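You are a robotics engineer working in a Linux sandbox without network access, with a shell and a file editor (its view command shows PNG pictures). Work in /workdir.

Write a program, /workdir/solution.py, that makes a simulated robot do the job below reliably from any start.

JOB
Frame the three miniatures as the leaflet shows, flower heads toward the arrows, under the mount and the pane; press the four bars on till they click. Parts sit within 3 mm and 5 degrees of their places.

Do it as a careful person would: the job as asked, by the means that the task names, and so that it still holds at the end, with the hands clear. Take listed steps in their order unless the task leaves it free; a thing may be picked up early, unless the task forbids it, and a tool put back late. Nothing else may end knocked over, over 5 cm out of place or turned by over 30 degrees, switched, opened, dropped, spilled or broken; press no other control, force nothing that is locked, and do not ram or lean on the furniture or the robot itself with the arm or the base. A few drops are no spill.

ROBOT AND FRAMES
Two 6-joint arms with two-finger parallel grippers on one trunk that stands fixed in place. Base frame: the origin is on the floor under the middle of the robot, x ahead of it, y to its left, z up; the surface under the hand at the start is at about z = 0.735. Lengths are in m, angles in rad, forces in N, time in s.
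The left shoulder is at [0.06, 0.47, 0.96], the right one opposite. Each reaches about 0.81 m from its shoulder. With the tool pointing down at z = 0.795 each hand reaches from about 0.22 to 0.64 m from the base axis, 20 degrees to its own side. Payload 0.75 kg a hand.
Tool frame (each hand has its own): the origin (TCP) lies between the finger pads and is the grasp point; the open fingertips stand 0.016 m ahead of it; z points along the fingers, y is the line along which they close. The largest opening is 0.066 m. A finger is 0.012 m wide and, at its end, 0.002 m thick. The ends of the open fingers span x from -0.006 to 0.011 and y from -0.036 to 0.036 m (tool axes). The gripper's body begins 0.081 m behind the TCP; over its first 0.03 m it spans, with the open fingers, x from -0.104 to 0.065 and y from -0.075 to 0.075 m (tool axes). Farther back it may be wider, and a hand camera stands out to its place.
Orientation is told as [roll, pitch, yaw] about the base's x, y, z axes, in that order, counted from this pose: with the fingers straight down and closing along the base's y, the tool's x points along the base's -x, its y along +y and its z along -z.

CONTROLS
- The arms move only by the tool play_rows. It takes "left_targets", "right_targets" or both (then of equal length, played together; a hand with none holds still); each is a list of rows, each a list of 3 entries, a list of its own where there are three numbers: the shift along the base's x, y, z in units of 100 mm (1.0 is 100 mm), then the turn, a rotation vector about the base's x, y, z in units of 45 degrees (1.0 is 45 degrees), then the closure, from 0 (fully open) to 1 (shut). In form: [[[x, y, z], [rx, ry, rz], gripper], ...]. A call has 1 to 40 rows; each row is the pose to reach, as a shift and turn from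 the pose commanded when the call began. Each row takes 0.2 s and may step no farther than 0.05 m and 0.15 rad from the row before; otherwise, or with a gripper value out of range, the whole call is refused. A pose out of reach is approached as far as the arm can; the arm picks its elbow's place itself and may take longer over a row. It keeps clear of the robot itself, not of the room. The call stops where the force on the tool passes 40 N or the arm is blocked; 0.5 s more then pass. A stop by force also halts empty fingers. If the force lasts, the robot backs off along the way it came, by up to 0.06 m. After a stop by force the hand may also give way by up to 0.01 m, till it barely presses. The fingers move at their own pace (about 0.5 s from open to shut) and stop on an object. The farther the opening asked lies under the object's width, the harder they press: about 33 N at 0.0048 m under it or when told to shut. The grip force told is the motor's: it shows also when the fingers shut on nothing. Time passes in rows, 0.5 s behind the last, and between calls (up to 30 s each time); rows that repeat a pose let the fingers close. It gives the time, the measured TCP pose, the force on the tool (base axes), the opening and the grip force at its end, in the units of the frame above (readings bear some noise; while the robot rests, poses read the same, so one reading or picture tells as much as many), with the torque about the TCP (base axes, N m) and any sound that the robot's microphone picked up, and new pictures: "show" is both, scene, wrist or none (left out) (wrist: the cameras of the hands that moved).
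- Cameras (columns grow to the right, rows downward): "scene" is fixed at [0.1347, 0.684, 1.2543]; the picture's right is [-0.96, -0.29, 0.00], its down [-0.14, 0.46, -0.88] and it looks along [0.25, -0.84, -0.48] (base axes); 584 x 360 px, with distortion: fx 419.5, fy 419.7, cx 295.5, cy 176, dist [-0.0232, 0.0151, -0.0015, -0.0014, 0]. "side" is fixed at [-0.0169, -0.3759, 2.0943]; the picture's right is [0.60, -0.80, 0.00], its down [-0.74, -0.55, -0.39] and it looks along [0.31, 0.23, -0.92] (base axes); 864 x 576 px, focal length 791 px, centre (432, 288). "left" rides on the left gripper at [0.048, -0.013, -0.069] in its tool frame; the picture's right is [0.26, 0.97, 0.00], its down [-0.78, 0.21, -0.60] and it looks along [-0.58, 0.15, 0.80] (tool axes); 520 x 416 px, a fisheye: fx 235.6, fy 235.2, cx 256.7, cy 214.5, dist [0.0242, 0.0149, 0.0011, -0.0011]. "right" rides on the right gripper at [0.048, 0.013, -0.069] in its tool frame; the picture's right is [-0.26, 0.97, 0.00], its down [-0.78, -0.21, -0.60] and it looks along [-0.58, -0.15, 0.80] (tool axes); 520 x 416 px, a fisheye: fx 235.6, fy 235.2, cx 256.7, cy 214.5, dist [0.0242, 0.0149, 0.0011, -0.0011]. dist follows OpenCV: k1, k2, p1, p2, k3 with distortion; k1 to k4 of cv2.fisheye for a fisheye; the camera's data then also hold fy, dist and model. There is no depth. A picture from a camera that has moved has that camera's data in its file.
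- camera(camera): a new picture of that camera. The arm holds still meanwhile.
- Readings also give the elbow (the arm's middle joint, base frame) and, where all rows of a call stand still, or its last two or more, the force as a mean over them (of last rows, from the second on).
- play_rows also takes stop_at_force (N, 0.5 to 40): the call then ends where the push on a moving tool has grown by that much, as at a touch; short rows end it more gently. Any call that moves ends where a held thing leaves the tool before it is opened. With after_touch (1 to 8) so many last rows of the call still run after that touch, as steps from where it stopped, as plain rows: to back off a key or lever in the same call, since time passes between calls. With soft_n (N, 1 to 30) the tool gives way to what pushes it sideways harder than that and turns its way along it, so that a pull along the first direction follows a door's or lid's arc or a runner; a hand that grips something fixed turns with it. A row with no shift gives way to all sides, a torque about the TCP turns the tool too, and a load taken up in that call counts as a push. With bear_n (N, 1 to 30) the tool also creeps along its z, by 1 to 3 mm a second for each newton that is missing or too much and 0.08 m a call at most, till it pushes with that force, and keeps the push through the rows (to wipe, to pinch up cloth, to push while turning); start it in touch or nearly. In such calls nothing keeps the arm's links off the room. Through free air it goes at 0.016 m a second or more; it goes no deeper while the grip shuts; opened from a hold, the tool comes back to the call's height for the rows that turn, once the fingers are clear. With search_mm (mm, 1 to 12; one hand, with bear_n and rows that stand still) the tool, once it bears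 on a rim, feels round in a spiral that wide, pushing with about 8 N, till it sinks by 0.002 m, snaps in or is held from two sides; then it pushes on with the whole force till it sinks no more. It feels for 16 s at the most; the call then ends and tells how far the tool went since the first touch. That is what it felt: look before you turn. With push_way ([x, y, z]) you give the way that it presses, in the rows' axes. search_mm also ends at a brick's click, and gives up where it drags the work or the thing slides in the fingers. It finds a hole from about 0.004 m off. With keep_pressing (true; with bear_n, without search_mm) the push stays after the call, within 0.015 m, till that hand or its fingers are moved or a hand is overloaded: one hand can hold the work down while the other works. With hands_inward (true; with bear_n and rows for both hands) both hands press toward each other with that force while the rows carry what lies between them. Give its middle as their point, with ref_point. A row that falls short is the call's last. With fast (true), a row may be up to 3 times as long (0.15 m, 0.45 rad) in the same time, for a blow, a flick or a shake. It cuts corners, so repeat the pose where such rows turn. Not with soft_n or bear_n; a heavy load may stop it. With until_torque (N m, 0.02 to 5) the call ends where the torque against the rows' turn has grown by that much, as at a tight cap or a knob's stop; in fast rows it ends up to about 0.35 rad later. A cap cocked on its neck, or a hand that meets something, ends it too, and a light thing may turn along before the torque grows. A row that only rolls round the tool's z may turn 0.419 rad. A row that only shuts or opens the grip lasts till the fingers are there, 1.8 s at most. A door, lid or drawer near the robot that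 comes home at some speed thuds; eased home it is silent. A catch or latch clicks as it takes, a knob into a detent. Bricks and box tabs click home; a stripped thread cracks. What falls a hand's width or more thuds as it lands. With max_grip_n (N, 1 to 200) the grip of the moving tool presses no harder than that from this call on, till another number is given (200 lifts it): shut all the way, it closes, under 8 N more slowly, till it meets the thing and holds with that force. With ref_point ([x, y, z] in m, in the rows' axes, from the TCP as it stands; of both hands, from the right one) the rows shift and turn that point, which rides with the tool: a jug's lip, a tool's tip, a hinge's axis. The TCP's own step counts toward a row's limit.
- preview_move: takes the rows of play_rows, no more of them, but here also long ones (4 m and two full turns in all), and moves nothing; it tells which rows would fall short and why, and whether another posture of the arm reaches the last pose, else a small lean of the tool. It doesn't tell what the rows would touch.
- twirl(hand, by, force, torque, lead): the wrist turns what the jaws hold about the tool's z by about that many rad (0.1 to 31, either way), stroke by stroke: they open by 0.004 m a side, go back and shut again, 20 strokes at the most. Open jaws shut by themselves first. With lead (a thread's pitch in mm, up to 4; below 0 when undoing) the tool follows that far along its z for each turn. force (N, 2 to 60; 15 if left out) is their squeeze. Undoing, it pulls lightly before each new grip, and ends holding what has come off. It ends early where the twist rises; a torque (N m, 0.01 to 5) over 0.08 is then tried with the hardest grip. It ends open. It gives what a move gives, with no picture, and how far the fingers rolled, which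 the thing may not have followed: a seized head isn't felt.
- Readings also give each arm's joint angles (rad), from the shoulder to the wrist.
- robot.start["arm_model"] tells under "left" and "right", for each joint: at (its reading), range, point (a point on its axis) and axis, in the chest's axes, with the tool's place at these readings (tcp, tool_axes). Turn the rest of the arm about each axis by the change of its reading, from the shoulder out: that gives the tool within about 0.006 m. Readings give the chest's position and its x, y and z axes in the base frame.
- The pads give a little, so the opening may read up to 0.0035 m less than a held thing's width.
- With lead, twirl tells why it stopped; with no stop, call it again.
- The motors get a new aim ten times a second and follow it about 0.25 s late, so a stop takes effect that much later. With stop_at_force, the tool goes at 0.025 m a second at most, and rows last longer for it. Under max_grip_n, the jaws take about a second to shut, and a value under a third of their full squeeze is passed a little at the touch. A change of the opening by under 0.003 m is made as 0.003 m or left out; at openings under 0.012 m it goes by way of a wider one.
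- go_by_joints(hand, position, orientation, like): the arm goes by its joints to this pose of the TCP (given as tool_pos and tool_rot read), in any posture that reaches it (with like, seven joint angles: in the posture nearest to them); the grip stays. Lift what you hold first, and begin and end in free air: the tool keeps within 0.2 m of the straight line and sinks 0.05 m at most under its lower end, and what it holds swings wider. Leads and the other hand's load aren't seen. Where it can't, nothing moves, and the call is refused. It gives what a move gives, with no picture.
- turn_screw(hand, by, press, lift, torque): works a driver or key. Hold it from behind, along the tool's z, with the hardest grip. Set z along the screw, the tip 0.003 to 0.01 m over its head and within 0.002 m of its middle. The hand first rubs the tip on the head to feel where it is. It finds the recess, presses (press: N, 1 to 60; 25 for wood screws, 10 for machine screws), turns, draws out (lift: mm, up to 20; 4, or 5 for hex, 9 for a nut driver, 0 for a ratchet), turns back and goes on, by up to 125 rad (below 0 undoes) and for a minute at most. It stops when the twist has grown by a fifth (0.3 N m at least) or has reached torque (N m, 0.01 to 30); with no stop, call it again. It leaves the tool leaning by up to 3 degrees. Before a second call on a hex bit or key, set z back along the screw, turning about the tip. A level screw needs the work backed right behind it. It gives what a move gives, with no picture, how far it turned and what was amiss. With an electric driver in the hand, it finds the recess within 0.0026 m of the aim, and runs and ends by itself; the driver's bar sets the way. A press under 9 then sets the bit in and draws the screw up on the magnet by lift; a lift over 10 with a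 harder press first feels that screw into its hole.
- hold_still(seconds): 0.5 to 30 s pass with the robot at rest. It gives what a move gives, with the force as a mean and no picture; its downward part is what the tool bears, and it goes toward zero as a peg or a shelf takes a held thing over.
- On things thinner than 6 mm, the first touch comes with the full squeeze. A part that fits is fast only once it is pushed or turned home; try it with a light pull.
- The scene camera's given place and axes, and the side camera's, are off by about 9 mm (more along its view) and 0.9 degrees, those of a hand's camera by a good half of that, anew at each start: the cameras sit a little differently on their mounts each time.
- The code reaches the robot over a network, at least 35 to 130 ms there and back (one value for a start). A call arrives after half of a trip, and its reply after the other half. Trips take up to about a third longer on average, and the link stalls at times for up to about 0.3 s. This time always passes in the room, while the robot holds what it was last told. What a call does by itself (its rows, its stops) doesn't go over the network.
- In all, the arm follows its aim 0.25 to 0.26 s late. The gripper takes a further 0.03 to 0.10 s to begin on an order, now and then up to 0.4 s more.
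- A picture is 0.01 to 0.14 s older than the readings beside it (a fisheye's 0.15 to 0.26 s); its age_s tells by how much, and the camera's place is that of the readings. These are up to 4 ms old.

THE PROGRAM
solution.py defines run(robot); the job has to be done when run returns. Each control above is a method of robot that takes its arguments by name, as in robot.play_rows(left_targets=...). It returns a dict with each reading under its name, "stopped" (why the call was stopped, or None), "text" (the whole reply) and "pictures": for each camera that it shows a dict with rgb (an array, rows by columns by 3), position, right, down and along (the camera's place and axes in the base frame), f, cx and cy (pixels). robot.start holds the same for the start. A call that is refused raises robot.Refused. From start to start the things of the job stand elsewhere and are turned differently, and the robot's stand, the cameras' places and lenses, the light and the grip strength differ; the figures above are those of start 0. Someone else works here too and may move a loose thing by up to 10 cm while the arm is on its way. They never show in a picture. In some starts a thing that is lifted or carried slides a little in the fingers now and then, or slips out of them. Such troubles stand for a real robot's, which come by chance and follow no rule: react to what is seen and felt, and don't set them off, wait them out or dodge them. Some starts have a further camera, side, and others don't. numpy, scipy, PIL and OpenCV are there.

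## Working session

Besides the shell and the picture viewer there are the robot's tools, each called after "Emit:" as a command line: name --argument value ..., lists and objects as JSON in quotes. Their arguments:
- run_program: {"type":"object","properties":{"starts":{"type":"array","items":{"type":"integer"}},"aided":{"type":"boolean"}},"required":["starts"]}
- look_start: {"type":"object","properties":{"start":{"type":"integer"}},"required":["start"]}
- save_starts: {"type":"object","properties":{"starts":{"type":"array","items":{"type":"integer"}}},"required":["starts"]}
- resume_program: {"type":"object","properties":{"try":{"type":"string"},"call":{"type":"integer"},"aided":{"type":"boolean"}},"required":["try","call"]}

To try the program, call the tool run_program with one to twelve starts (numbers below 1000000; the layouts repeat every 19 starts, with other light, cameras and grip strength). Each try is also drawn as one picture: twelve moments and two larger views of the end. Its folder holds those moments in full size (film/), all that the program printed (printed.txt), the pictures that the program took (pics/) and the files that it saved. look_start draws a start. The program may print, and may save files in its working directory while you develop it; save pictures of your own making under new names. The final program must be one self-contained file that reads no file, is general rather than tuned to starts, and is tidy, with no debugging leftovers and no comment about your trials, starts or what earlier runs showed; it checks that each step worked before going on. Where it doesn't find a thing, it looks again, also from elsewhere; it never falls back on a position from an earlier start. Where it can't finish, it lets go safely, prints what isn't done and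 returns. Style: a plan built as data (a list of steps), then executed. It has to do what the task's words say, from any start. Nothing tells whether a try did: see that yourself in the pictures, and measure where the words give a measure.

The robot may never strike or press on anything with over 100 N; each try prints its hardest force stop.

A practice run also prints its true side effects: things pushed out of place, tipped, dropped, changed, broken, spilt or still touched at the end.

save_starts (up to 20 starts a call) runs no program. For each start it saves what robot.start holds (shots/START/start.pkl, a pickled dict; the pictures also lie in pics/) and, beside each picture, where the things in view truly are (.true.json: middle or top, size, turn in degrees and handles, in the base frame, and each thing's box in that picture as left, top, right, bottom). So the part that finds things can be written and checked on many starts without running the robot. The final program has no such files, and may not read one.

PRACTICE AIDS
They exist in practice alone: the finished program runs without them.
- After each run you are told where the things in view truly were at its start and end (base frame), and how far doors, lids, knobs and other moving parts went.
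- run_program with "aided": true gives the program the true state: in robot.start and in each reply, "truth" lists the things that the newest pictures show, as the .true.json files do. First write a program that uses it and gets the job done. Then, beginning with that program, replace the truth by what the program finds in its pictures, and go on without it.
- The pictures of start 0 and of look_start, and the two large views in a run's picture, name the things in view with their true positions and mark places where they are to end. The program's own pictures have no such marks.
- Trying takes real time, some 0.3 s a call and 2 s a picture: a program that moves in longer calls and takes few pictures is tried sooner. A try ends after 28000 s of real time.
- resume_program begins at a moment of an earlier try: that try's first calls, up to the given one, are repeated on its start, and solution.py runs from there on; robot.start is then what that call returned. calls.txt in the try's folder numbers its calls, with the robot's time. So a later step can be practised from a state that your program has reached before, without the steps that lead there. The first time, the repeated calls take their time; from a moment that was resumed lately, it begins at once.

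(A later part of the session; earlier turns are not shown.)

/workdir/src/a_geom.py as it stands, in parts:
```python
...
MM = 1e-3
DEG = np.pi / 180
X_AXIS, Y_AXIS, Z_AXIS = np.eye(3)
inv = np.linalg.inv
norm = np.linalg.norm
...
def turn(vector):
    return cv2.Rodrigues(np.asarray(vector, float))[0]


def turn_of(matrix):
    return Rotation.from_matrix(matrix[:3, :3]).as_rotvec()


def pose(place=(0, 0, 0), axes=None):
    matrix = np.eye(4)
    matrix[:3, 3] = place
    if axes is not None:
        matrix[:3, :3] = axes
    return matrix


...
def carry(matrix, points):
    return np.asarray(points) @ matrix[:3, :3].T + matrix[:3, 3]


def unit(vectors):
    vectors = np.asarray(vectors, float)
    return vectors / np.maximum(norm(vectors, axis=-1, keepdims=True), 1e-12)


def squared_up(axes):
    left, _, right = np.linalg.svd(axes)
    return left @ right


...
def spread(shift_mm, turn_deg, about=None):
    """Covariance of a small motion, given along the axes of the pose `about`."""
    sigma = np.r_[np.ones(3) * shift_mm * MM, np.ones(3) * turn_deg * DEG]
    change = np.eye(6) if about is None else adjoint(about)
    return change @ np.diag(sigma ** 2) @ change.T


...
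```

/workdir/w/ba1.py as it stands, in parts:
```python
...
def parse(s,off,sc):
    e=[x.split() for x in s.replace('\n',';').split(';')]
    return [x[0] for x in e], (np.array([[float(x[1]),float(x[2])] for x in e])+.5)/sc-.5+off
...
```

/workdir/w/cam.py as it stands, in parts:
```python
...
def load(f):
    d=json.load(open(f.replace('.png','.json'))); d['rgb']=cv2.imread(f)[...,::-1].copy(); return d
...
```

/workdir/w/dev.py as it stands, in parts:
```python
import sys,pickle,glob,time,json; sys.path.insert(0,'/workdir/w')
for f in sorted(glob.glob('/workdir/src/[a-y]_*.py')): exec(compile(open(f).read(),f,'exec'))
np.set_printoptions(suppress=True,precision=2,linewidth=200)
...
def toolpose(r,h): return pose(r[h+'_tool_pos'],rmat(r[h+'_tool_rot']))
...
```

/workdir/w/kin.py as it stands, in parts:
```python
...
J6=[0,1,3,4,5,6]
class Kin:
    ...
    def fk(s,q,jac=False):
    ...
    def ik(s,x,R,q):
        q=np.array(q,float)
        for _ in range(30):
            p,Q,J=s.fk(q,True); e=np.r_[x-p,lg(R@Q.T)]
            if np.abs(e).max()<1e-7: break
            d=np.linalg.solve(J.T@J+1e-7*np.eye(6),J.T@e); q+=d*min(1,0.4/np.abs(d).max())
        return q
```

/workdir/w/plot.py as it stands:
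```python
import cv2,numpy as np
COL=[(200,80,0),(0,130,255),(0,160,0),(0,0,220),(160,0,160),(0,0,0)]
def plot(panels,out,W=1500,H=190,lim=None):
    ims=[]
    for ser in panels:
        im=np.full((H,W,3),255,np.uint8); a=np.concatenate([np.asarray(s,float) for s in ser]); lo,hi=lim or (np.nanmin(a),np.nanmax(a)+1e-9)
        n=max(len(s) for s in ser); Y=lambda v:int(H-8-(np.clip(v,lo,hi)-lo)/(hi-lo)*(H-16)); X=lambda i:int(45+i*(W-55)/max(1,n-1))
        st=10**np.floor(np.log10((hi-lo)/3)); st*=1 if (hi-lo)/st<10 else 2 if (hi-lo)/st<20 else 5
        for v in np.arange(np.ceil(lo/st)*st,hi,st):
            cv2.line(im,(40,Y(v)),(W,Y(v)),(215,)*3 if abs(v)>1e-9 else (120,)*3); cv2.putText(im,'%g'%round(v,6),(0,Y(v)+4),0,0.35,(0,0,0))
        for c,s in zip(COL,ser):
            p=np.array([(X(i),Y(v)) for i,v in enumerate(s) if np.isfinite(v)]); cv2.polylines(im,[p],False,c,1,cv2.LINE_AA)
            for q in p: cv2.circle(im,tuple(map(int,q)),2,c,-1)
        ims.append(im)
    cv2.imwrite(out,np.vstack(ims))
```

```bash
cd /workdir; cat > w/k6.py <<'E'
exec(open('/workdir/w/dev.py').read())
L=pickle.load(open('runs/003_start5/log.pkl','rb')); st=L[0][2]; h='right'; k=Kin(st,h)
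Q=np.array([np.array(r[h+'_joint angles'])[J6] for t,c,r in L if h+'_joint angles' in r])
for j in range(6): print(j,np.unique(np.round(Q[:,j]*1e3)).astype(int)[:45])
L=pickle.load(open('runs/002_start5/log.pkl','rb')); st=L[0][2]; k=Kin(st,h)
for t,c,r in L[16:90]:
    if h+'_joint angles' in r:
        q=np.array(r[h+'_joint angles'])[J6]; T=toolpose(r,h); q2=k.ik(T[:3,3],T[:3,:3],q)
        print(t,r['t'],c[h][0]*1e3,T[:3,3]*1e3,np.round(q*1e3).astype(int),np.round((k.ik(*c[h],q)-q2)*1e3,1),np.round((k.fk(q)[0]-T[:3,3])*1e3,1))
E
python3 w/k6.py
```

```text
0 [541 730 733 742 744 745 750 752 754 763 766 770 771 773 775 777 778 780 782 785 787 791 798 799 801 806 808 813 820 822]
1 [ 17 536 565 567 569 574 576 600 602 604 609 611 613 614 616 618 620 621 628 630 634 637 641 646 649 653]
2 [1269 1272 1274 1276 1278 1279 1328 1330 1337 1339 1340 1342 1347 1351 1358 1367 1368 1370 1372 1374 1375 1377 1379 1381 1382 1386 1393 1396 1405 1408 1414 1415 1522]
3 [-51 -47 -38 -37 -26 -19 -12  -9  -2   2  10  14  16  17  19  21  28  33  37  44  52  58  59  68  77  79  82]
4 [1101 1110 1114 1117 1121 1127 1134 1140 1145 1148 1154 1157 1159 1161 1162 1164 1166 1168 1169 1171 1173 1175 1185 1189 1199 1201 1210 1215 1222 1236 1285 1342 1344 1347 1349 1614]
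5 [-869 -866 -853 -852 -848 -838 -831 -826 -822 -810 -808 -806 -805 -803 -801 -799 -798 -796 -784 -782 -777 -773 -763 -756 -752 -750 -738 -737  538  785]
step 29.1 [415. -73. 810.] [410.6 -76.1 809.5] [ 838  789 1194   16 1171 -742] [  3.5  10.  -21.2 -16.8  -0.1  12.4] [-0.1  0.  -0.3]
step 29.8 [416. -73. 810.] [411.4 -76.8 809.6] [ 836  789 1194   16 1171 -744] [  4.2  12.5 -25.7 -16.7   1.8  13. ] [-0.1  0.  -0.4]
step 30.6 [417. -73. 810.] [412.7 -76.4 809.1] [ 834  792 1189   16 1173 -745] [  3.8  10.5 -23.6 -15.9   2.5  11.3] [-0.1 -0.5 -0.1]
step 31.4 [418. -73. 810.] [412.9 -76.3 809.2] [ 834  792 1187   16 1173 -745] [  2.6  12.3 -26.8 -15.9   3.8  10. ] [ 0.1 -0.1  0.3]
step 32.1 [417. -73. 810.] [413.1 -76.2 809.2] [ 834  792 1187   16 1173 -745] [  4.1   9.1 -20.6 -15.9   0.8  11.5] [-0.1 -0.2  0.3]
step 32.9 [416. -73. 810.] [413.1 -76.2 809.2] [ 834  794 1185   16 1173 -745] [  5.5   6.7 -15.9 -15.9  -1.4  12.9] [ 0.2  0.  -0.2]
step 33.6 [415. -73. 810.] [413.1 -76.2 809.1] [ 834  794 1185   16 1173 -745] [  7.1   4.6 -12.3 -16.6  -2.2  14.9] [ 0.2  0.  -0.1]
step 34.4 [414. -73. 810.] [412.5 -76.5 808.4] [ 834  794 1189   16 1173 -745] [  8.1   2.4 -10.5 -16.7  -3.2  16.9] [-0.1 -0.6 -0.5]
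step 35.1 [413. -73. 810.] [412.3 -76.6 808.2] [ 834  794 1189   16 1173 -745] [  9.4   0.4  -7.4 -16.7  -4.3  18.2] [ 0.1 -0.5 -0.3]
step 35.9 [412. -73. 810.] [411.5 -76.1 808. ] [ 836  794 1189   16 1171 -745] [  8.5  -2.8  -2.  -15.3  -8.   17.7] [ 0.4 -0.  -0.1]
step 36.6 [411. -73. 810.] [409.3 -77.  805.3] [ 840  794 1201   16 1166 -744] [  8.6  -4.8  -8.  -17.   -4.1  20.6] [-0.9  0.1 -0.7]
step 37.4 [410. -73. 810.] [409.1 -77.  805.1] [ 840  794 1201   16 1164 -744] [  9.4  -7.5  -3.5 -16.3  -6.7  21.2] [-0.4  0.4 -0.5]
step 38.1 [409. -73. 810.] [407.9 -77.1 803.6] [ 841  794 1206   16 1161 -742] [  9.3  -9.2  -5.8 -16.4  -2.7  21.2] [-0.3  0.1 -0.3]
step 38.9 [408. -73. 810.] [407.5 -77.1 803.1] [ 841  794 1208   16 1159 -742] [ 10.2 -11.4  -3.4 -16.5  -2.8  20.1] [-0.1 -0.1 -0.4]
step 39.7 [409. -73. 810.] [406.8 -76.9 802.7] [ 841  794 1210   16 1157 -740] [  8.1  -9.5  -8.5 -18.1  -1.   18.7] [ 0.5 -0.5 -0.5]
step 40.4 [410. -73. 810.] [406.8 -76.9 802.7] [ 841  794 1210   16 1157 -740] [  6.7  -7.2 -13.  -18.1   1.2  17.2] [ 0.5 -0.5 -0.5]
step 41.2 [411. -73. 810.] [406.9 -76.9 802.7] [ 841  794 1210   16 1157 -740] [  5.4  -5.1 -17.1 -18.1   3.2  16. ] [ 0.4 -0.5 -0.5]
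step 41.9 [412. -73. 810.] [407.1 -77.1 802.8] [ 841  794 1210   16 1159 -740] [  4.5  -2.5 -21.7 -18.1   5.2  15.1] [-0.1 -0.6 -0.6]
step 42.7 [412. -72. 810.] [407.3 -77.2 803. ] [ 841  794 1210   16 1159 -740] [  6.2   0.3 -26.4 -18.1   7.1  16.7] [-0.3 -0.5 -0.8]
step 43.4 [412. -71. 810.] [407.5 -77.  803.7] [ 841  794 1206   16 1162 -740] [  7.4   3.2 -29.3 -18.    7.1  17.9] [-0.  -0.1 -0.4]
step 44.2 [412. -70. 810.] [408.3 -76.2 804.9] [ 841  794 1201   16 1164 -740] [  8.5   5.3 -29.  -17.1   6.8  18.6] [-0.  -0.  -0.3]
step 44.9 [412. -69. 810.] [409.2 -74.9 807.1] [ 841  794 1192   16 1171 -740] [  9.3   8.  -26.1 -16.9   4.   19.2] [ 0.1 -0.2 -0. ]
step 45.7 [412. -68. 810.] [409.3 -73.4 808.3] [ 843  794 1187   16 1173 -738] [  8.7  10.4 -26.4 -16.8   4.7  18.6] [-0.  -0.1  0.2]
step 46.5 [412. -67. 810.] [409.  -72.3 809.1] [ 845  794 1183   16 1175 -737] [  8.2  12.2 -26.9 -16.8   3.5  17.9] [0.1 0.1 0.5]
step 47.2 [412. -68. 810.] [409.  -72.1 809.1] [ 845  794 1183   16 1175 -737] [  6.7   8.9 -20.5 -16.8   0.4  16.5] [ 0.1 -0.1  0.5]
step 48.0 [412. -69. 810.] [409.  -72.1 809. ] [ 845  794 1182   16 1175 -737] [  5.5   6.  -15.3 -16.8  -1.9  15.2] [0.3 0.2 0.8]
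step 48.7 [412. -70. 810.] [408.9 -72.2 808.9] [ 845  796 1183   16 1175 -737] [  4.2   3.6 -11.  -16.8  -3.8  14. ] [-0.  -0.2 -0.4]
step 49.5 [412. -71. 810.] [408.8 -72.3 808.7] [ 845  796 1183   16 1175 -737] [  2.9   1.1  -6.9 -16.8  -5.4  12.8] [ 0.1 -0.1 -0.2]
step 50.2 [412. -72. 810.] [409.1 -74.  807.1] [ 843  796 1190   16 1169 -738] [  4.3  -0.3 -10.1 -16.8  -0.8  13.2] [-0.1  0.1 -0.5]
step 51.0 [412. -73. 810.] [408.1 -75.3 805.3] [ 843  796 1196   16 1168 -738] [  3.3  -4.1  -9.5 -17.2  -3.4  12.4] [-0.3  0.1 -0.3]
step 51.7 [412. -74. 810.] [408.  -75.5 804.8] [ 843  796 1197   16 1166 -738] [  2.2  -6.8  -6.1 -17.2  -4.   11.3] [-0.1  0.4 -0.1]
step 52.5 [412. -75. 810.] [407.8 -76.9 802.9] [ 841  796 1204   16 1161 -740] [  2.2  -9.8  -7.1 -16.5  -2.1  11.1] [ 0.   0.2 -0.1]
step 53.3 [412. -76. 810.] [408.1 -78.4 801.7] [ 838  796 1210   16 1159 -742] [  3.6 -12.7  -6.1 -17.4  -2.4  12.9] [-0.1 -0.5 -0.5]
step 54.0 [412. -77. 810.] [408.2 -79.8 801. ] [ 836  796 1213   16 1157 -744] [  3.7 -14.1  -6.  -15.9  -2.6  12.4] [ 0.2 -0.3 -0.7]
step 54.8 [412. -76. 810.] [408.1 -79.9 801. ] [ 836  794 1213   16 1157 -744] [  5.5 -11.9 -10.2 -17.5  -1.9  14.8] [0.5 0.1 0.4]
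step 55.7 [412. -75. 810.] [408.2 -79.9 801. ] [ 836  794 1213   16 1157 -744] [  6.9  -9.5 -14.8 -17.5   0.3  16.2] [0.4 0.1 0.4]
step 56.4 [412. -74. 810.] [408.2 -79.9 801.4] [ 836  794 1211   16 1159 -744] [  8.2  -6.2 -19.8 -17.5   1.9  17.5] [0.5 0.3 0.5]
step 57.2 [412. -73. 810.] [408.3 -77.7 803. ] [ 840  794 1206   16 1161 -744] [  6.7  -3.9 -18.2 -17.3   2.3  16.9] [-0.3  0.4  0.3]
step 58.0 [412. -73. 811.] [407.9 -78.  803.2] [ 840  794 1204   16 1164 -744] [  6.5  -4.4 -20.2 -17.3   3.4  17.7] [0.1 0.7 0.6]
step 58.7 [412. -73. 812.] [407.9 -78.  803.4] [ 840  794 1204   16 1166 -744] [  6.5  -5.6 -20.7 -17.3   5.1  17.7] [-0.2  0.4  0.4]
step 59.5 [412. -73. 813.] [408.  -78.1 803.8] [ 840  794 1203   16 1169 -744] [  6.9  -8.5 -17.4 -17.5   1.9  17. ] [-0.4  0.3  0.3]
step 60.2 [412. -73. 814.] [407.7 -78.3 804.1] [ 840  794 1201   16 1173 -744] [  6.8 -10.3 -16.5 -17.6  -0.   16.9] [-0.2  0.4  0.6]
step 61.0 [412. -73. 815.] [407.5 -78.1 804.7] [ 840  794 1199   16 1175 -744] [  6.2 -10.9 -16.7 -17.6   0.8  16.3] [0.1 0.4 0.5]
step 61.7 [412. -73. 816.] [407.4 -78.2 804.9] [ 840  794 1199   16 1176 -744] [  6.3 -13.6 -14.5 -17.7  -1.6  16.3] [0.1 0.3 0.3]
step 62.5 [412. -73. 815.] [407.6 -78.1 805.2] [ 840  794 1197   17 1178 -744] [  6.1 -10.9 -15.  -16.8  -1.7  15.8] [-0.1  0.5  0.6]
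step 63.2 [412. -73. 814.] [407.8 -77.9 805.6] [ 840  794 1197   17 1178 -744] [  6.4  -9.2 -13.1 -17.6  -4.5  16.4] [-0.3  0.3  0.2]
step 64.0 [412. -73. 813.] [408.  -77.7 805.7] [ 840  794 1197   17 1176 -744] [  6.4  -8.5 -10.4 -17.6  -7.9  16.4] [-0.2  0.4  0.1]
step 64.8 [412. -73. 812.] [408.6 -77.2 805.5] [ 840  794 1197   17 1173 -744] [  6.   -7.1 -10.3 -15.8  -5.3  15.4] [-0.4  0.4  0.3]
step 65.5 [412. -73. 811.] [408.8 -76.9 805.5] [ 840  794 1197   17 1171 -744] [  6.7  -6.2  -8.3 -18.1  -7.4  17. ] [-0.4  0.4  0.2]
step 66.3 [412. -73. 810.] [409.  -76.6 805.5] [ 840  794 1197   17 1168 -744] [  6.8  -2.4 -12.  -18.6  -2.5  17.4] [-0.1  0.5  0.2]
step 67.0 [412. -73. 809.] [409.1 -76.5 805.4] [ 840  794 1197   17 1168 -744] [  6.5  -1.  -11.3 -17.8  -3.9  16.9] [-0.2  0.4  0.3]
step 67.8 [412. -73. 808.] [409.3 -76.2 805.4] [ 840  794 1197   17 1166 -744] [  6.7  -0.2  -9.3 -18.6  -6.   17.3] [-0.2  0.4  0.3]
step 68.6 [412. -73. 807.] [409.7 -75.8 805.2] [ 840  794 1197   17 1164 -744] [  6.2   0.   -6.7 -17.   -7.4  16.2] [-0.3  0.3  0.5]
step 69.3 [412. -73. 806.] [409.9 -75.6 805.1] [ 840  796 1197   17 1162 -744] [  6.7   1.5  -6.3 -18.4  -7.8  17.3] [-0.4  0.2 -0.4]
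step 70.1 [412. -73. 807.] [409.9 -75.5 805.1] [ 840  796 1197   17 1162 -744] [  6.6  -0.4  -6.4 -18.4  -5.9  17.2] [-0.4  0.1 -0.4]
step 71.0 [412. -73. 808.] [409.9 -75.6 805. ] [ 840  796 1197   17 1162 -744] [  6.7  -1.8  -7.6 -18.4  -3.3  17.3] [-0.4  0.2 -0.3]
step 71.8 [412. -73. 809.] [410.  -75.6 805. ] [ 840  796 1197   17 1162 -744] [  6.8  -3.6  -7.7 -18.4  -1.3  17.5] [-0.5  0.2 -0.3]
step 72.5 [412. -73. 810.] [410.  -75.6 804.9] [ 840  796 1197   17 1162 -744] [  6.8  -5.3  -8.4 -18.4   1.1  17.5] [-0.5  0.2 -0.2]
 73.7 [412. -73. 880.] [407.3 -78.8 856.2] [ 840  738 1124   16 1332 -740] [  7.3 -36.5 -16.1 -17.9   1.8  14.6] [-0.6  0.2  0.1]
 76.7 [412. -73. 880.] [409.7 -76.  860.6] [ 845  731 1121   -2 1319  841] [ -0.4 -29.4 -13.4   2.6  12.8   2.1] [ 0.5 -0.1  0.1]
 80.0 [412. -73. 880.] [409.  -77.8 867.2] [ 850  730 1101  -17 1356 2417] [ -4.8 -26.9   4.4  17.6 -22.5  -2.5] [ 0.2  0.1 -0.1]
 81.6 [412. -73. 820.] [406.8 -76.9 802.8] [ 759  674 1475  319  827 2136] [ -8.9 -35.3  11.4  35.3 -20.3 -36.3] [ 0.2 -0.6 -0.4]
 82.8 [412. -73. 900.] [410.  -76.2 900.4] [ 848  684 1070   -9 1407 2419] [ -2.7  -0.1   1.3  10.3 -20.3  -4.7] [-0.2 -0.   0.1]
 86.1 [ 400. -370.  900.] [ 397.5 -371.3  895.5] [ 283  133 1979    5 1052  281] [  3.8 -11.7  -1.5  -4.6  -7.5   4.1] [-0.2  0.2 -0.3]
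 87.9 [ 420. -370.  800.] [ 418.  -372.1  806.6] [ 265  353 2016    7  763  258] [  6.4  26.7 -15.9  -6.4  -0.2  11. ] [-0.2  0.2 -0.3]
```

```bash
cd /workdir; cat > w/k7.py <<'E'
exec(open('/workdir/w/dev.py').read())
from plot import plot
L=pickle.load(open('runs/003_start5/log.pkl','rb')); st=L[0][2]; h='right'; k=Kin(st,h)
C=[];Q=[];T=[]
for t,c,r in L[3:]:
    if h+'_joint angles' in r:
        q=np.array(r[h+'_joint angles'])[J6]; P=toolpose(r,h); Q.append(k.ik(P[:3,3],P[:3,:3],q)); C.append(k.ik(*c[h],q)); T.append((t,r['t']))
C=np.array(C)*1e3;Q=np.array(Q)*1e3; m=np.median(C,0)
plot([[(C-m)[:,j],(Q-m)[:,j]] for j in range(6)],'w/a.png',W=1900,H=230); print(T[:5],T[-30:])
E
python3 w/k7.py
```

```text
[('', 8.3), ('still', 9.0), ('still', 9.8), ('still', 10.6), ('still', 11.3)] [('j5', 124.3), ('j5', 125.3), ('j5', 126.1), ('j5', 127.0), ('j5', 127.8), ('j5', 128.8), ('j5', 129.5), ('j5', 130.5), ('j5', 131.3), ('j5', 132.0), ('j5', 132.8), ('j5', 133.7), ('j5', 134.5), ('j5', 135.4), ('j5', 136.2), ('j5', 137.2), ('j5', 137.9), ('j5', 138.9), ('up', 140.1), ('up', 141.6), ('dn', 142.8), ('dn', 144.3), ('up', 145.5), ('up', 147.1), ('dn', 148.2), ('dn', 149.8), ('up', 150.9), ('up', 152.5), ('dn', 153.7), ('dn', 155.2)]
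```

View /workdir/w/a.png

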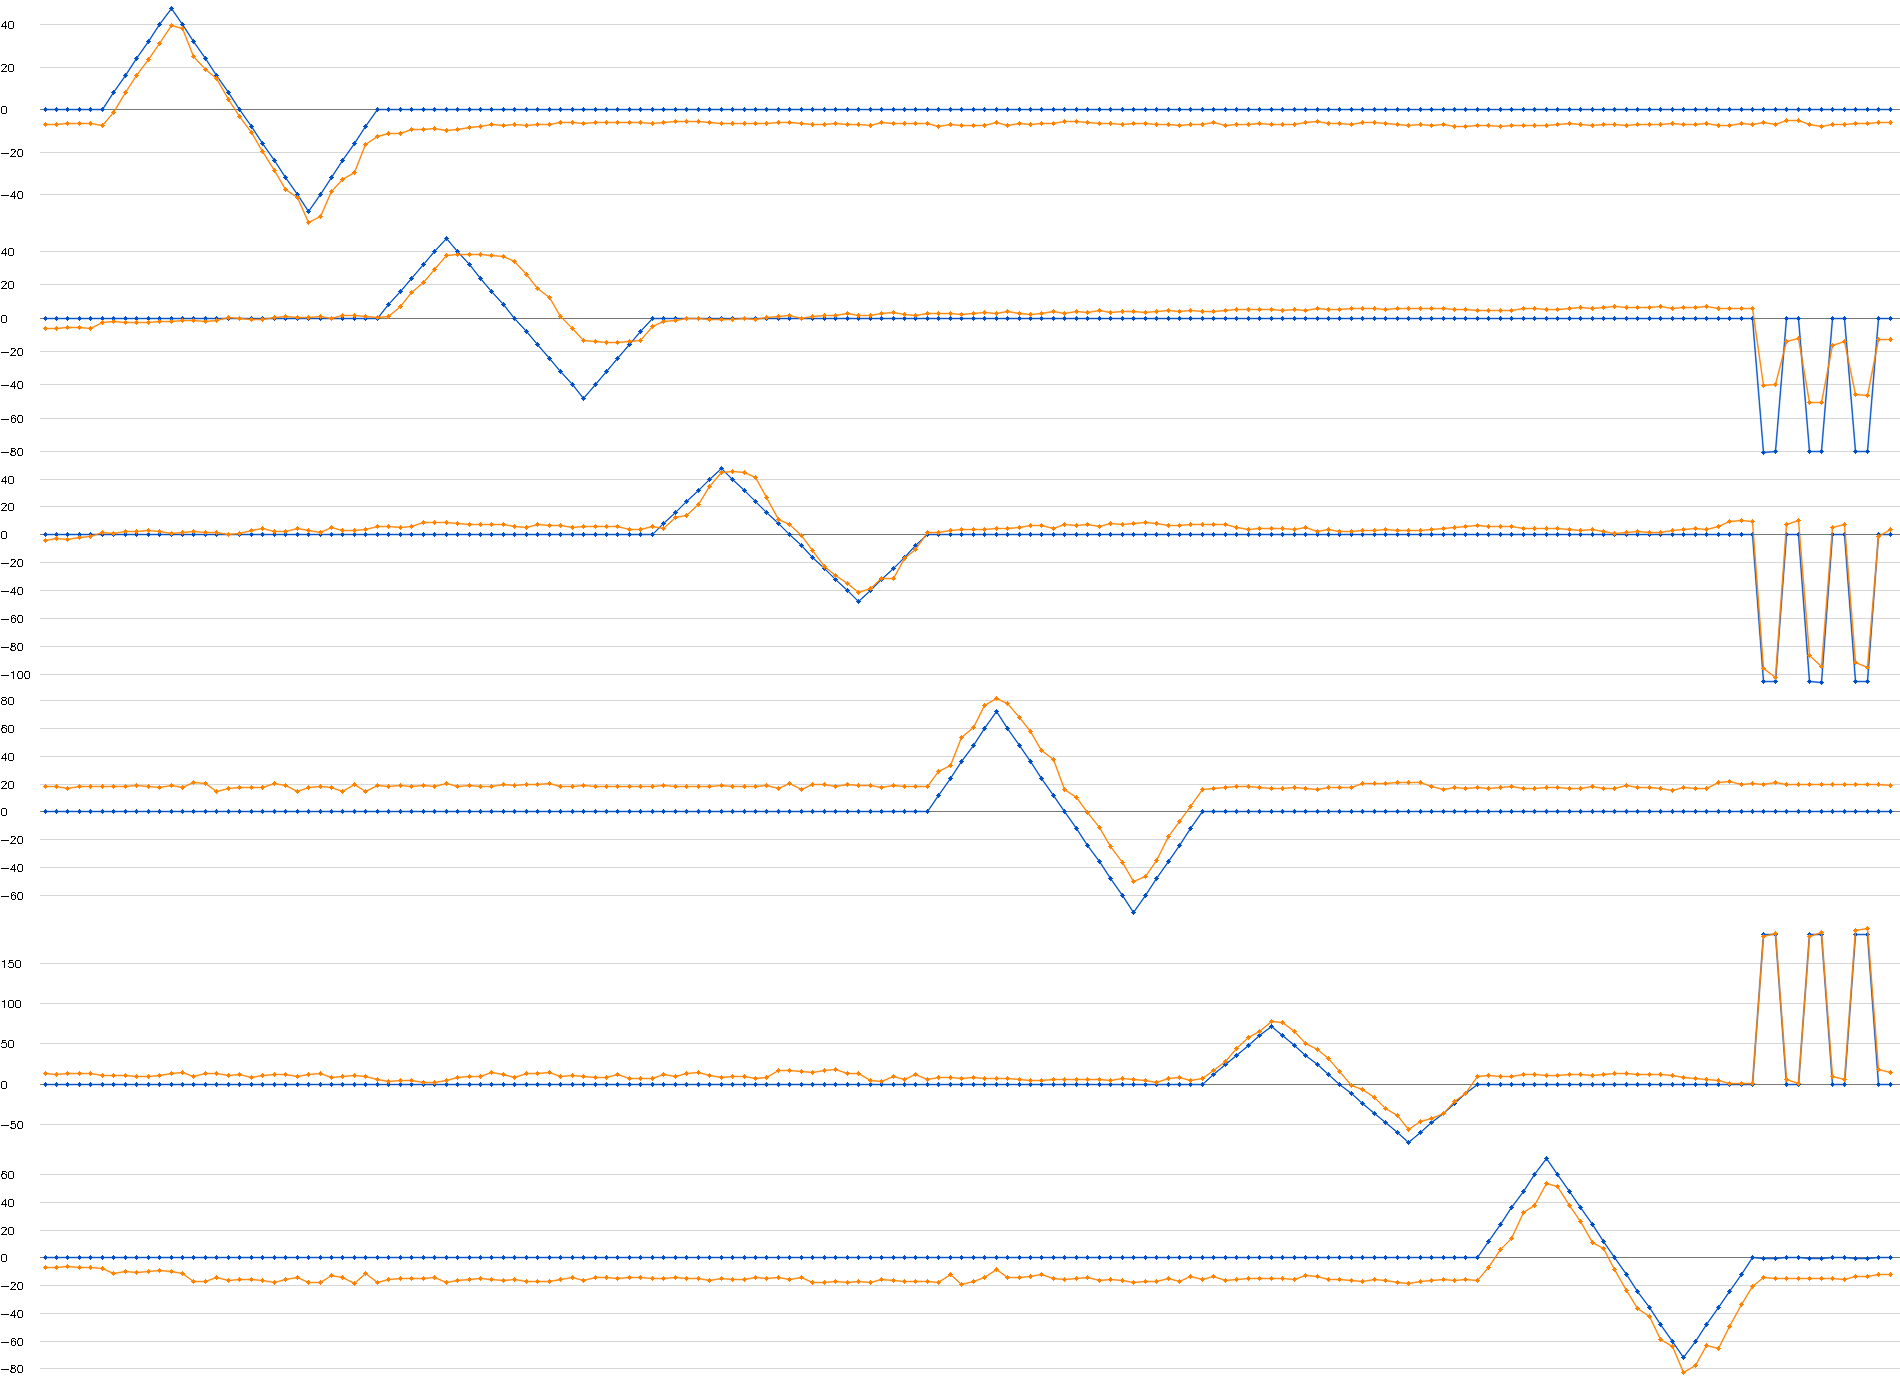

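```bash
cd /workdir; cat > src/d_arm.py <<'E'
# ---------------------------------------------------------------- the arms

FULL_OPENING = 66 * MM
POINTING_DOWN = np.diag([-1.0, 1.0, -1.0])
JOINTS = [0, 1, 3, 4, 5, 6]


class Chain:
    """An arm's kinematics, as its readings have them."""

    def __init__(self, start, side):
        model, chest = start["arm_model"][side], np.array(start["chest position"])
        self.home = np.array(model["at"])[JOINTS]
        self.pivots = np.array(model["point"])[JOINTS] + chest
        self.axes = unit(np.array(model["axis"])[JOINTS])
        self.ranges = np.array(model["range"])[JOINTS]
        self.tool = pose(model["tcp"] + chest, squared_up(np.array(model["tool_axes"]).T))

    def forward(self, angles):
        """The tool's pose, and the rates of its place and turn (base axes) with the joints."""
        link, pivots, axes = np.eye(4), [], []
        for pivot, axis, angle in zip(self.pivots, self.axes, angles - self.home):
            pivots.append(carry(link, pivot))
            axes.append(link[:3, :3] @ axis)
            swing = turn(axis * angle)
            link = link @ pose(pivot - swing @ pivot, swing)
        tool = link @ self.tool
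        return tool, np.vstack([np.cross(axes, tool[:3, 3] - pivots).T, np.transpose(axes)])

    def inverse(self, goal, angles):
        for _ in range(25):
            tool, rates = self.forward(angles)
            step = np.linalg.solve(rates.T @ rates + 1e-6 * np.eye(6), rates.T @ gap(tool, goal))
            angles = angles + step / max(1, np.abs(step).max() / 0.4)
            if np.abs(step).max() < 1e-4:
                break
        return angles


class Arm:
    """Moves one arm in terms of its joints' readings, making up for their sag and friction.

    A joint trails its command by an amount that depends on the way it slides. A small Kalman filter
    learns the unknown offset of the commanded pose, each joint's sag and each joint's friction.
    """

    def __init__(self, robot, side):
        self.robot, self.side = robot, side
        self.chain = Chain(robot.start, side)
        self.take(robot.start)
        self.aim, self.closure = self.read, 1 - self.opening / FULL_OPENING
        self.trail = np.r_[0, 0, 8, 0, 0, 0, 0, -19, -6, 0, 0, 0, 2.8, 18, 7, 2.8, 3.5, 3.5] * 1e-3
        self.trail_doubt = np.diag((np.r_[2, 2, 3, 15, 15, 3, 1, 5, 4, 2, 3, 1, 1, 3, 2, 1, 1.5, 1] * 1e-3) ** 2)

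    def take(self, reply):
        axes = Rotation.from_euler("xyz", reply[f"{self.side}_tool_rot"]).as_matrix() @ POINTING_DOWN
        self.read = pose(reply[f"{self.side}_tool_pos"], axes)
        self.angles = self.chain.inverse(self.read, np.array(reply[f"{self.side}_joint angles"])[JOINTS])
        self.opening = reply[f"{self.side}_grip_width"]
        self.reply = reply

    def trailing(self, angles, ways):
        """The map from the learnt values to how far the joints trail while they slide these ways."""
        tool, rates = self.chain.forward(angles)
        offset = np.block([[np.eye(3), np.zeros((3, 3))], [np.zeros((3, 3)), tool[:3, :3]]])
        return np.hstack([-np.linalg.solve(rates, offset), np.eye(6), np.diag(ways)])

    def aim_for(self, angles, ways):
        return self.chain.forward(angles + self.trailing(angles, ways) @ self.trail)[0]

    def play(self, aims, **options):
        """Commands the poses one after another, with rows between them where they lie far apart."""
        rows, last = [], self.aim
        for aim in aims:
            step = gap(last, aim)
            count = int(max(norm(step[:3]) / 0.045, norm(step[3:]) / 0.14)) + 1
            rows += [moved(last, step * k / count) for k in range(1, count + 1)]
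            last = aim
        for first in range(0, len(rows), 40):
            batch = rows[first:first + 40]
            steps = [gap(self.aim, row) for row in batch]
            targets = [[list(step[:3] * 10), list(step[3:] / (45 * DEG)), self.closure] for step in steps]
            self.take(self.robot.play_rows(**{f"{self.side}_targets": targets}, **options))
            self.aim = batch[-1]
            if self.reply["stopped"]:
                self.aim = self.aim_for(self.angles, np.zeros(6))
                self.trail_doubt[:6, :6] += spread(8, 1)
                return False
        return True

    def learn(self, before, ways):
        swing = np.abs(self.angles - before)
        self.trail_doubt[6:12, 6:12] += np.diag(0.001 ** 2 + (swing.max() * np.r_[2, 10, 10, 3, 5, 2] * 1e-3) ** 2)
        self.trail_doubt[12:, 12:] += np.diag((0.02 + 0.2 * swing.max()) ** 2 * self.trail[12:] ** 2)
        rows = self.trailing(self.angles, ways)
        surprise = self.chain.inverse(self.aim, self.angles) - self.angles - rows @ self.trail
        noise = np.where(np.abs(ways) > 0.9, 0.001 + 0.1 * np.minimum(swing, 0.02), 2 * self.trail[12:] + 0.003)
        gain = self.trail_doubt @ rows.T @ inv(rows @ self.trail_doubt @ rows.T + np.diag(noise ** 2))
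        self.trail = self.trail + gain @ surprise
        self.trail_doubt = self.trail_doubt - gain @ rows @ self.trail_doubt

    def follow(self, path, free=True, hold=1, **options):
        """Runs through joint angles, a row each. In free air it learns from where it comes to rest."""
        before, aims = self.angles, []
        for last, angles in zip([before] + path[:-1], path):
            ways = np.clip((angles - last) / 2e-4, -1, 1)
            aims.append(self.aim_for(angles, ways))
        arrived = self.play(aims + aims[-1:] * hold, **options)
        if arrived and free:
            self.learn(before, ways)
        return arrived
E
cat >> src/a_geom.py <<'E'

def gap(start, end):
    """The shift and the rotation vector, both in base axes, from one pose to another."""
    return np.r_[end[:3, 3] - start[:3, 3], turn_of(end[:3, :3] @ start[:3, :3].T)]


def moved(start, step):
    return pose(start[:3, 3] + step[:3], turn(step[3:]) @ start[:3, :3])

E
python3 - <<'E'
s=open('/workdir/src/a_geom.py').read().replace("@ matrix\n\n\n\ndef gap","@ matrix\n\n\ndef gap"); open('/workdir/src/a_geom.py','w').write(s)
import pickle; st=pickle.load(open('/workdir/shots/0/start.pkl','rb')); print(st.keys())
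E
cat > w/mk.sh <<'E'
#!/bin/bash
# mk.sh test.py : solution.py = sources + test
cd /workdir; python3 - "$@" <<'P'
import sys,glob,re
s='\n\n\n'.join(open(f).read().strip() for f in sorted(glob.glob('src/[a-y]_*.py'))+sys.argv[1:])+'\n'
open('solution.py','w').write(re.sub(r'\n{4,}','\n\n\n',s))
P
python3 -c "import ast;ast.parse(open('/workdir/solution.py').read())"
E
chmod +x w/mk.sh; cat > w/x1.py <<'E'
import pickle
def down(x,y,z,yaw,tilt=0): return pose((x,y,z),turn(Z_AXIS*yaw*DEG)@turn(Y_AXIS*tilt*DEG)@POINTING_DOWN)
def line(a,goal,step=.03,turnstep=.12):
    d=gap(a.read,goal); n=int(max(norm(d[:3])/step,norm(d[3:])/turnstep))+1; q=a.angles; path=[]
    for k in range(1,n+1): q=a.chain.inverse(moved(a.read,d*k/n),q); path.append(q)
    return path
def run(robot):
    np.set_printoptions(suppress=True,precision=1,linewidth=200)
    a=Arm(robot,'right'); l=Arm(robot,'left'); log=[]; rng=np.random.default_rng(0)
    def keep(tag,goal): log.append((tag,goal,a.aim,a.read,a.angles,a.trail.copy(),{k:v for k,v in a.reply.items() if k!='pictures'}))
    l.follow(line(l,down(.3,.4,1.0,0)))
    for g in (down(.36,-.2,.95,-40),down(.42,-.1,.9,-90),down(.42,-.1,.85,-90)):
        for k in range(2):
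            a.follow(line(a,g)); keep('big',g); print('big',gap(a.read,g)*1e3,a.trail*1e3)
    base=g
    for mode in('all','relax','sparse','sparse-relax'):
        errs=[]
        for n in range(12):
            g=moved(base,np.r_[rng.uniform(-3,3,3)*MM,0,0,rng.uniform(-.01,.01)]); e=[]
            for it in range(5):
                d=gap(a.read,g); J=a.chain.forward(a.angles)[1]
                if 'sparse' in mode:
                    W=1/np.r_[.25*MM,.25*MM,.7*MM,.008,.008,.003]; best=None
                    for m in itertools.product((0,1),repeat=6):
                        m=np.array(m,bool); dq=np.zeros(6)
                        if m.any(): dq[m]=np.linalg.lstsq(J[:,m]*W[:,None],d*W,rcond=None)[0]
                        c=(((J@dq-d)*W)**2).sum()+m@np.r_[2,2,2,.4,.4,.2]
                        if best is None or c<best[0]: best=(c,dq)
                    dq=best[1]
                else: dq=np.linalg.solve(J,d)
                q0=a.angles; a.follow([q0+dq*k/2 for k in(1,2)]); keep(mode,g)
                if 'relax' in mode: a.play([a.aim_for(a.angles,np.zeros(6))]); keep(mode+' r',g)
                e.append(gap(a.read,g))
            p=a.read; a.take(robot.hold_still(seconds=2)); keep('wait',g); e.append(gap(p,a.read)); errs.append(e)
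        print(mode); print(np.sqrt((np.array(errs)**2).mean(0))*1e3)
    # contact
    a.closure=1.; a.follow(line(a,down(.3,-.1,.85,-90))); a.follow(line(a,down(.3,-.1,.775,-90),.01))
    a.follow(line(a,down(.3,-.1,.765,-90),.003))
    q=a.angles; J=a.chain.forward(q)[1]; dq=np.linalg.solve(J,[0,0,-1,0,0,0]); 
    for z in np.arange(2,24,2)*MM:
        a.follow([q+dq*z],free=False); keep('touch',None); print(z,a.read[:3,3]*1e3,(a.chain.inverse(a.aim,a.angles)-a.angles-a.trailing(a.angles,np.zeros(6))@a.trail)*1e3,a.reply['right_contact_force'],a.reply['right_wrist_torque'])
    q=a.angles; tau=a.chain.forward(q)[1].T@[0,0,-1,0,0,0]; print(tau*1e3)
    for F in list(range(0,31,3))+[20,10,0]:
        a.play([a.aim_for(q+tau*F/np.r_[80,80,80,10,10,10]*[1,1,1,0,0,0],np.zeros(6))]*2); keep('press',F); print(F,a.read[:3,3]*1e3,(a.chain.inverse(a.aim,a.angles)-a.angles-a.trailing(a.angles,np.zeros(6))@a.trail)*1e3,a.reply['right_contact_force'],a.reply['right_wrist_torque'],a.reply['stopped'])
        if a.reply['stopped']: break
    for F in (5,15,25):
        r=robot.play_rows(right_targets=[[[0,0,0],[0,0,0],1]]*10,bear_n=F); a.take(r); print(r['text'][:900])
    pickle.dump(log,open('log.pkl','wb'))
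E
w/mk.sh w/x1.py; grep -A14 -- '--- 7$' w/truth.txt
```

```text
dict_keys(['stopped', 'text', 't', 'left_tool_pos', 'left_tool_rot', 'left_contact_force', 'left_wrist_torque', 'left_grip_width', 'left_finger_force', 'left_joint angles', 'left_elbow', 'right_tool_pos', 'right_tool_rot', 'right_contact_force', 'right_wrist_torque', 'right_grip_width', 'right_finger_force', 'right_joint angles', 'right_elbow', 'chest position', 'chest axes', 'pictures', 'arm_model'])
--- 7
triple picture frame         [0.473, 0.077, 0.751] [0.225, 0.095, 0.031] -95.0 0 [0.735, 0.766] 
pink cosmos miniature        [0.38, 0.283, 0.749] [0.042, 0.042, 0.006] -85.0 0 [0.746, 0.752] 
purple agapanthus miniature  [0.366, 0.442, 0.749] [0.042, 0.042, 0.006] -85.0 0 [0.746, 0.752] 
yellow daisy miniature       [0.373, 0.363, 0.749] [0.042, 0.042, 0.006] -85.0 0 [0.746, 0.752] 
green window mount           [0.458, 0.37, 0.75] [0.19, 0.06, 0.002] -85.0 0 [0.749, 0.751] 
clear pane                   [0.547, 0.377, 0.75] [0.19, 0.06, 0.002] -85.0 0 [0.749, 0.751] 
long frame bar               [0.617, -0.18, 0.746] [0.225, 0.021, 0.013] -179.0 2 [0.735, 0.757] 
long frame bar               [0.475, -0.22, 0.747] [0.225, 0.021, 0.013] -90.0 0 [0.741, 0.754] 
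short frame bar              [0.307, -0.222, 0.745] [0.021, 0.052, 0.013] 113.0 8 [0.735, 0.755] 
short frame bar              [0.324, 0.022, 0.741] [0.021, 0.052, 0.013] 156.0 0 [0.735, 0.748] 
board for pictures           [0.458, 0.37, 0.742] [0.28, 0.25, 0.014] -85.0 0 [0.735, 0.749] 
leaflet                      [0.672, 0.065, 0.882] [0.42, 0.121, 0.295] -90.0 0 [0.735, 1.03] 
board for frame bars         [0.45, -0.22, 0.738] [0.28, 0.25, 0.006] -90.0 0 [0.735, 0.741] 
--- 8
```

Emit:
run_program --starts '[7]'

```text
start 7: the program ran to its end; ended at 537 s after 438 calls; force stops 2, the hardest at 51 N; side effects: none; picture: runs/005_start7/film.png
truly, at the start (base frame, m): triple picture frame middle [0.473, 0.077, 0.751], turned -95.0 degrees; pink cosmos miniature middle [0.38, 0.283, 0.749], turned -85.0 degrees; purple agapanthus miniature middle [0.366, 0.442, 0.749], turned -85.0 degrees; yellow daisy miniature middle [0.373, 0.363, 0.749], turned -85.0 degrees; green window mount middle [0.458, 0.37, 0.75], turned -85.0 degrees; clear pane middle [0.547, 0.377, 0.75], turned -85.0 degrees; long frame bar middle [0.617, -0.18, 0.746], turned -179.0 degrees; long frame bar middle [0.475, -0.22, 0.747], turned -90.0 degrees; short frame bar middle [0.307, -0.222, 0.745], turned 113.0 degrees; short frame bar middle [0.324, 0.022, 0.741], turned 156.0 degrees; board for pictures middle [0.458, 0.37, 0.742], turned -85.0 degrees; leaflet middle [0.672, 0.065, 0.882], turned -90.0 degrees; board for frame bars middle [0.45, -0.22, 0.738], turned -90.0 degrees
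truly, at the end (base frame, m): triple picture frame middle [0.473, 0.077, 0.751], turned -95.0 degrees; pink cosmos miniature middle [0.38, 0.283, 0.749], turned -85.0 degrees; purple agapanthus miniature middle [0.366, 0.442, 0.749], turned -85.0 degrees; yellow daisy miniature middle [0.373, 0.363, 0.749], turned -85.0 degrees; green window mount middle [0.458, 0.37, 0.75], turned -85.0 degrees; clear pane middle [0.547, 0.377, 0.75], turned -85.0 degrees; long frame bar middle [0.617, -0.18, 0.746], turned -179.0 degrees; long frame bar middle [0.475, -0.22, 0.747], turned -90.0 degrees; short frame bar middle [0.307, -0.222, 0.745], turned 113.0 degrees; short frame bar middle [0.324, 0.022, 0.741], turned 156.0 degrees; board for frame bars middle [0.45, -0.22, 0.738], turned -90.0 degrees; board for pictures middle [0.458, 0.37, 0.742], turned -85.0 degrees; leaflet middle [0.672, 0.065, 0.882], turned -90.0 degrees
ft_grip_width: 0.0659
left_finger_force: 0.1
left_joint angles: [0.293, -0.377, 0.0, 2.135, -0.002, 1.346, 0.293]
left_elbow: [0.0071, 0.4861, 1.2608]
right_tool_pos: [0.3021, -0.1005, 0.7502]
right_tool_rot: [0.007, 0.009, -1.559]
right_contact_force: [-2.8, -6.9, 7.7]
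right_mean force: [-2.68, -5.56, 8.91]
right_wrist_torque: [0.18, -0.08, 0.03]
right_grip_width: 0.0003
right_finger_force: 1.0
right_joint angles: [0.991, 0.648, 0.0, 1.714, 0.0, 0.768, 2.548]
right_elbow: [0.1851, -0.279, 1.1629]
right joints allow a turn about the tool's z of: [0.524, -5.585]
chest position: [-0.0001, 0.0, 0.9601]
chest axes: [[1.0, 0.0, 0.0001], [0.0, 1.0, 0.0], [-0.0001, 0.0, 1.0]]
stops so far: 1, th
t: 535.0
left_tool_pos: [0.2972, 0.3989, 1.0055]
left_tool_rot: [-0.009, -0.038, 0.002]
left_contact_force: [0.1, -0.3, 0.8]
left_mean force: [0.06, -0.08, -0.03]
left_wrist_torque: [0.0, -0.01, 0.01]
left_grip_width: 0.0659
left_finger_force: 0.1
left_joint angles: [0.293, -0.377, 0.0, 2.135, -0.002, 1.346, 0.293]
left_elbow: [0.0071, 0.4861, 1.2608]
right_tool_pos: [0.3021, -0.1005, 0.7502]
right_tool_rot: [0.007, 0.009, -1.559]
right_contact_force: [-5.2, -9.6, 16.8]
right_mean force: [-5.92, -10.85, 18.49]
right_wrist_torque: [-0.01, 0.02, -0.03]
right_grip_width: 0.0003
right_finger_force: 1.3
right_joint angles: [0.991, 0.648, 0.0, 1.714, 0.0, 0.768, 2.548]
right_elbow: [0.1851, -0.279, 1.1629]
right joints allow a turn about the tool's z of: [0.524, -5.585]
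chest position: [-0.0002, -0.0001, 0.9601]
chest axes: [[1.0, 0.0, 0.0003], [0.0, 1.0, 0.0001], [-0.0003, -0.0001, 1.0]]
stop
t: 536.7
left_tool_pos: [0.2972, 0.3989, 1.0055]
left_tool_rot: [-0.009, -0.038, 0.002]
left_contact_force: [0.0, 0.4, 0.3]
left_mean force: [0.06, 0.0, -0.23]
left_wrist_torque: [-0.02, 0.01, 0.02]
left_grip_width: 0.0659
left_finger_force: 0.1
left_joint angles: [0.293, -0.377, 0.0, 2.135, -0.002, 1.346, 0.293]
left_elbow: [0.0071, 0.4861, 1.2608]
right_tool_pos: [0.302, -0.1005, 0.7501]
right_tool_rot: [0.007, 0.007, -1.559]
right_contact_force: [-1.2, -0.8, 0.8]
right_mean force: [-8.21, -14.55, 26.83]
right_wrist_torque: [0.22, -0.12, 0.01]
right_grip_width: 0.0003
right_finger_force: 1.4
right_joint angles: [0.991, 0.648, 0.0, 1.714, 0.0, 0.77, 2.548]
right_elbow: [0.1851, -0.279, 1.1629]
right joints allow a turn about the tool's z of: [0.524, -5.585]
chest position: [-0.0001, 0.0, 0.9601]
chest axes: [[1.0, 0.0, 0.0001], [0.0, 1.0, 0.0], [-0.0001, 0.0, 1.0]]
stops so far: 2, the
```

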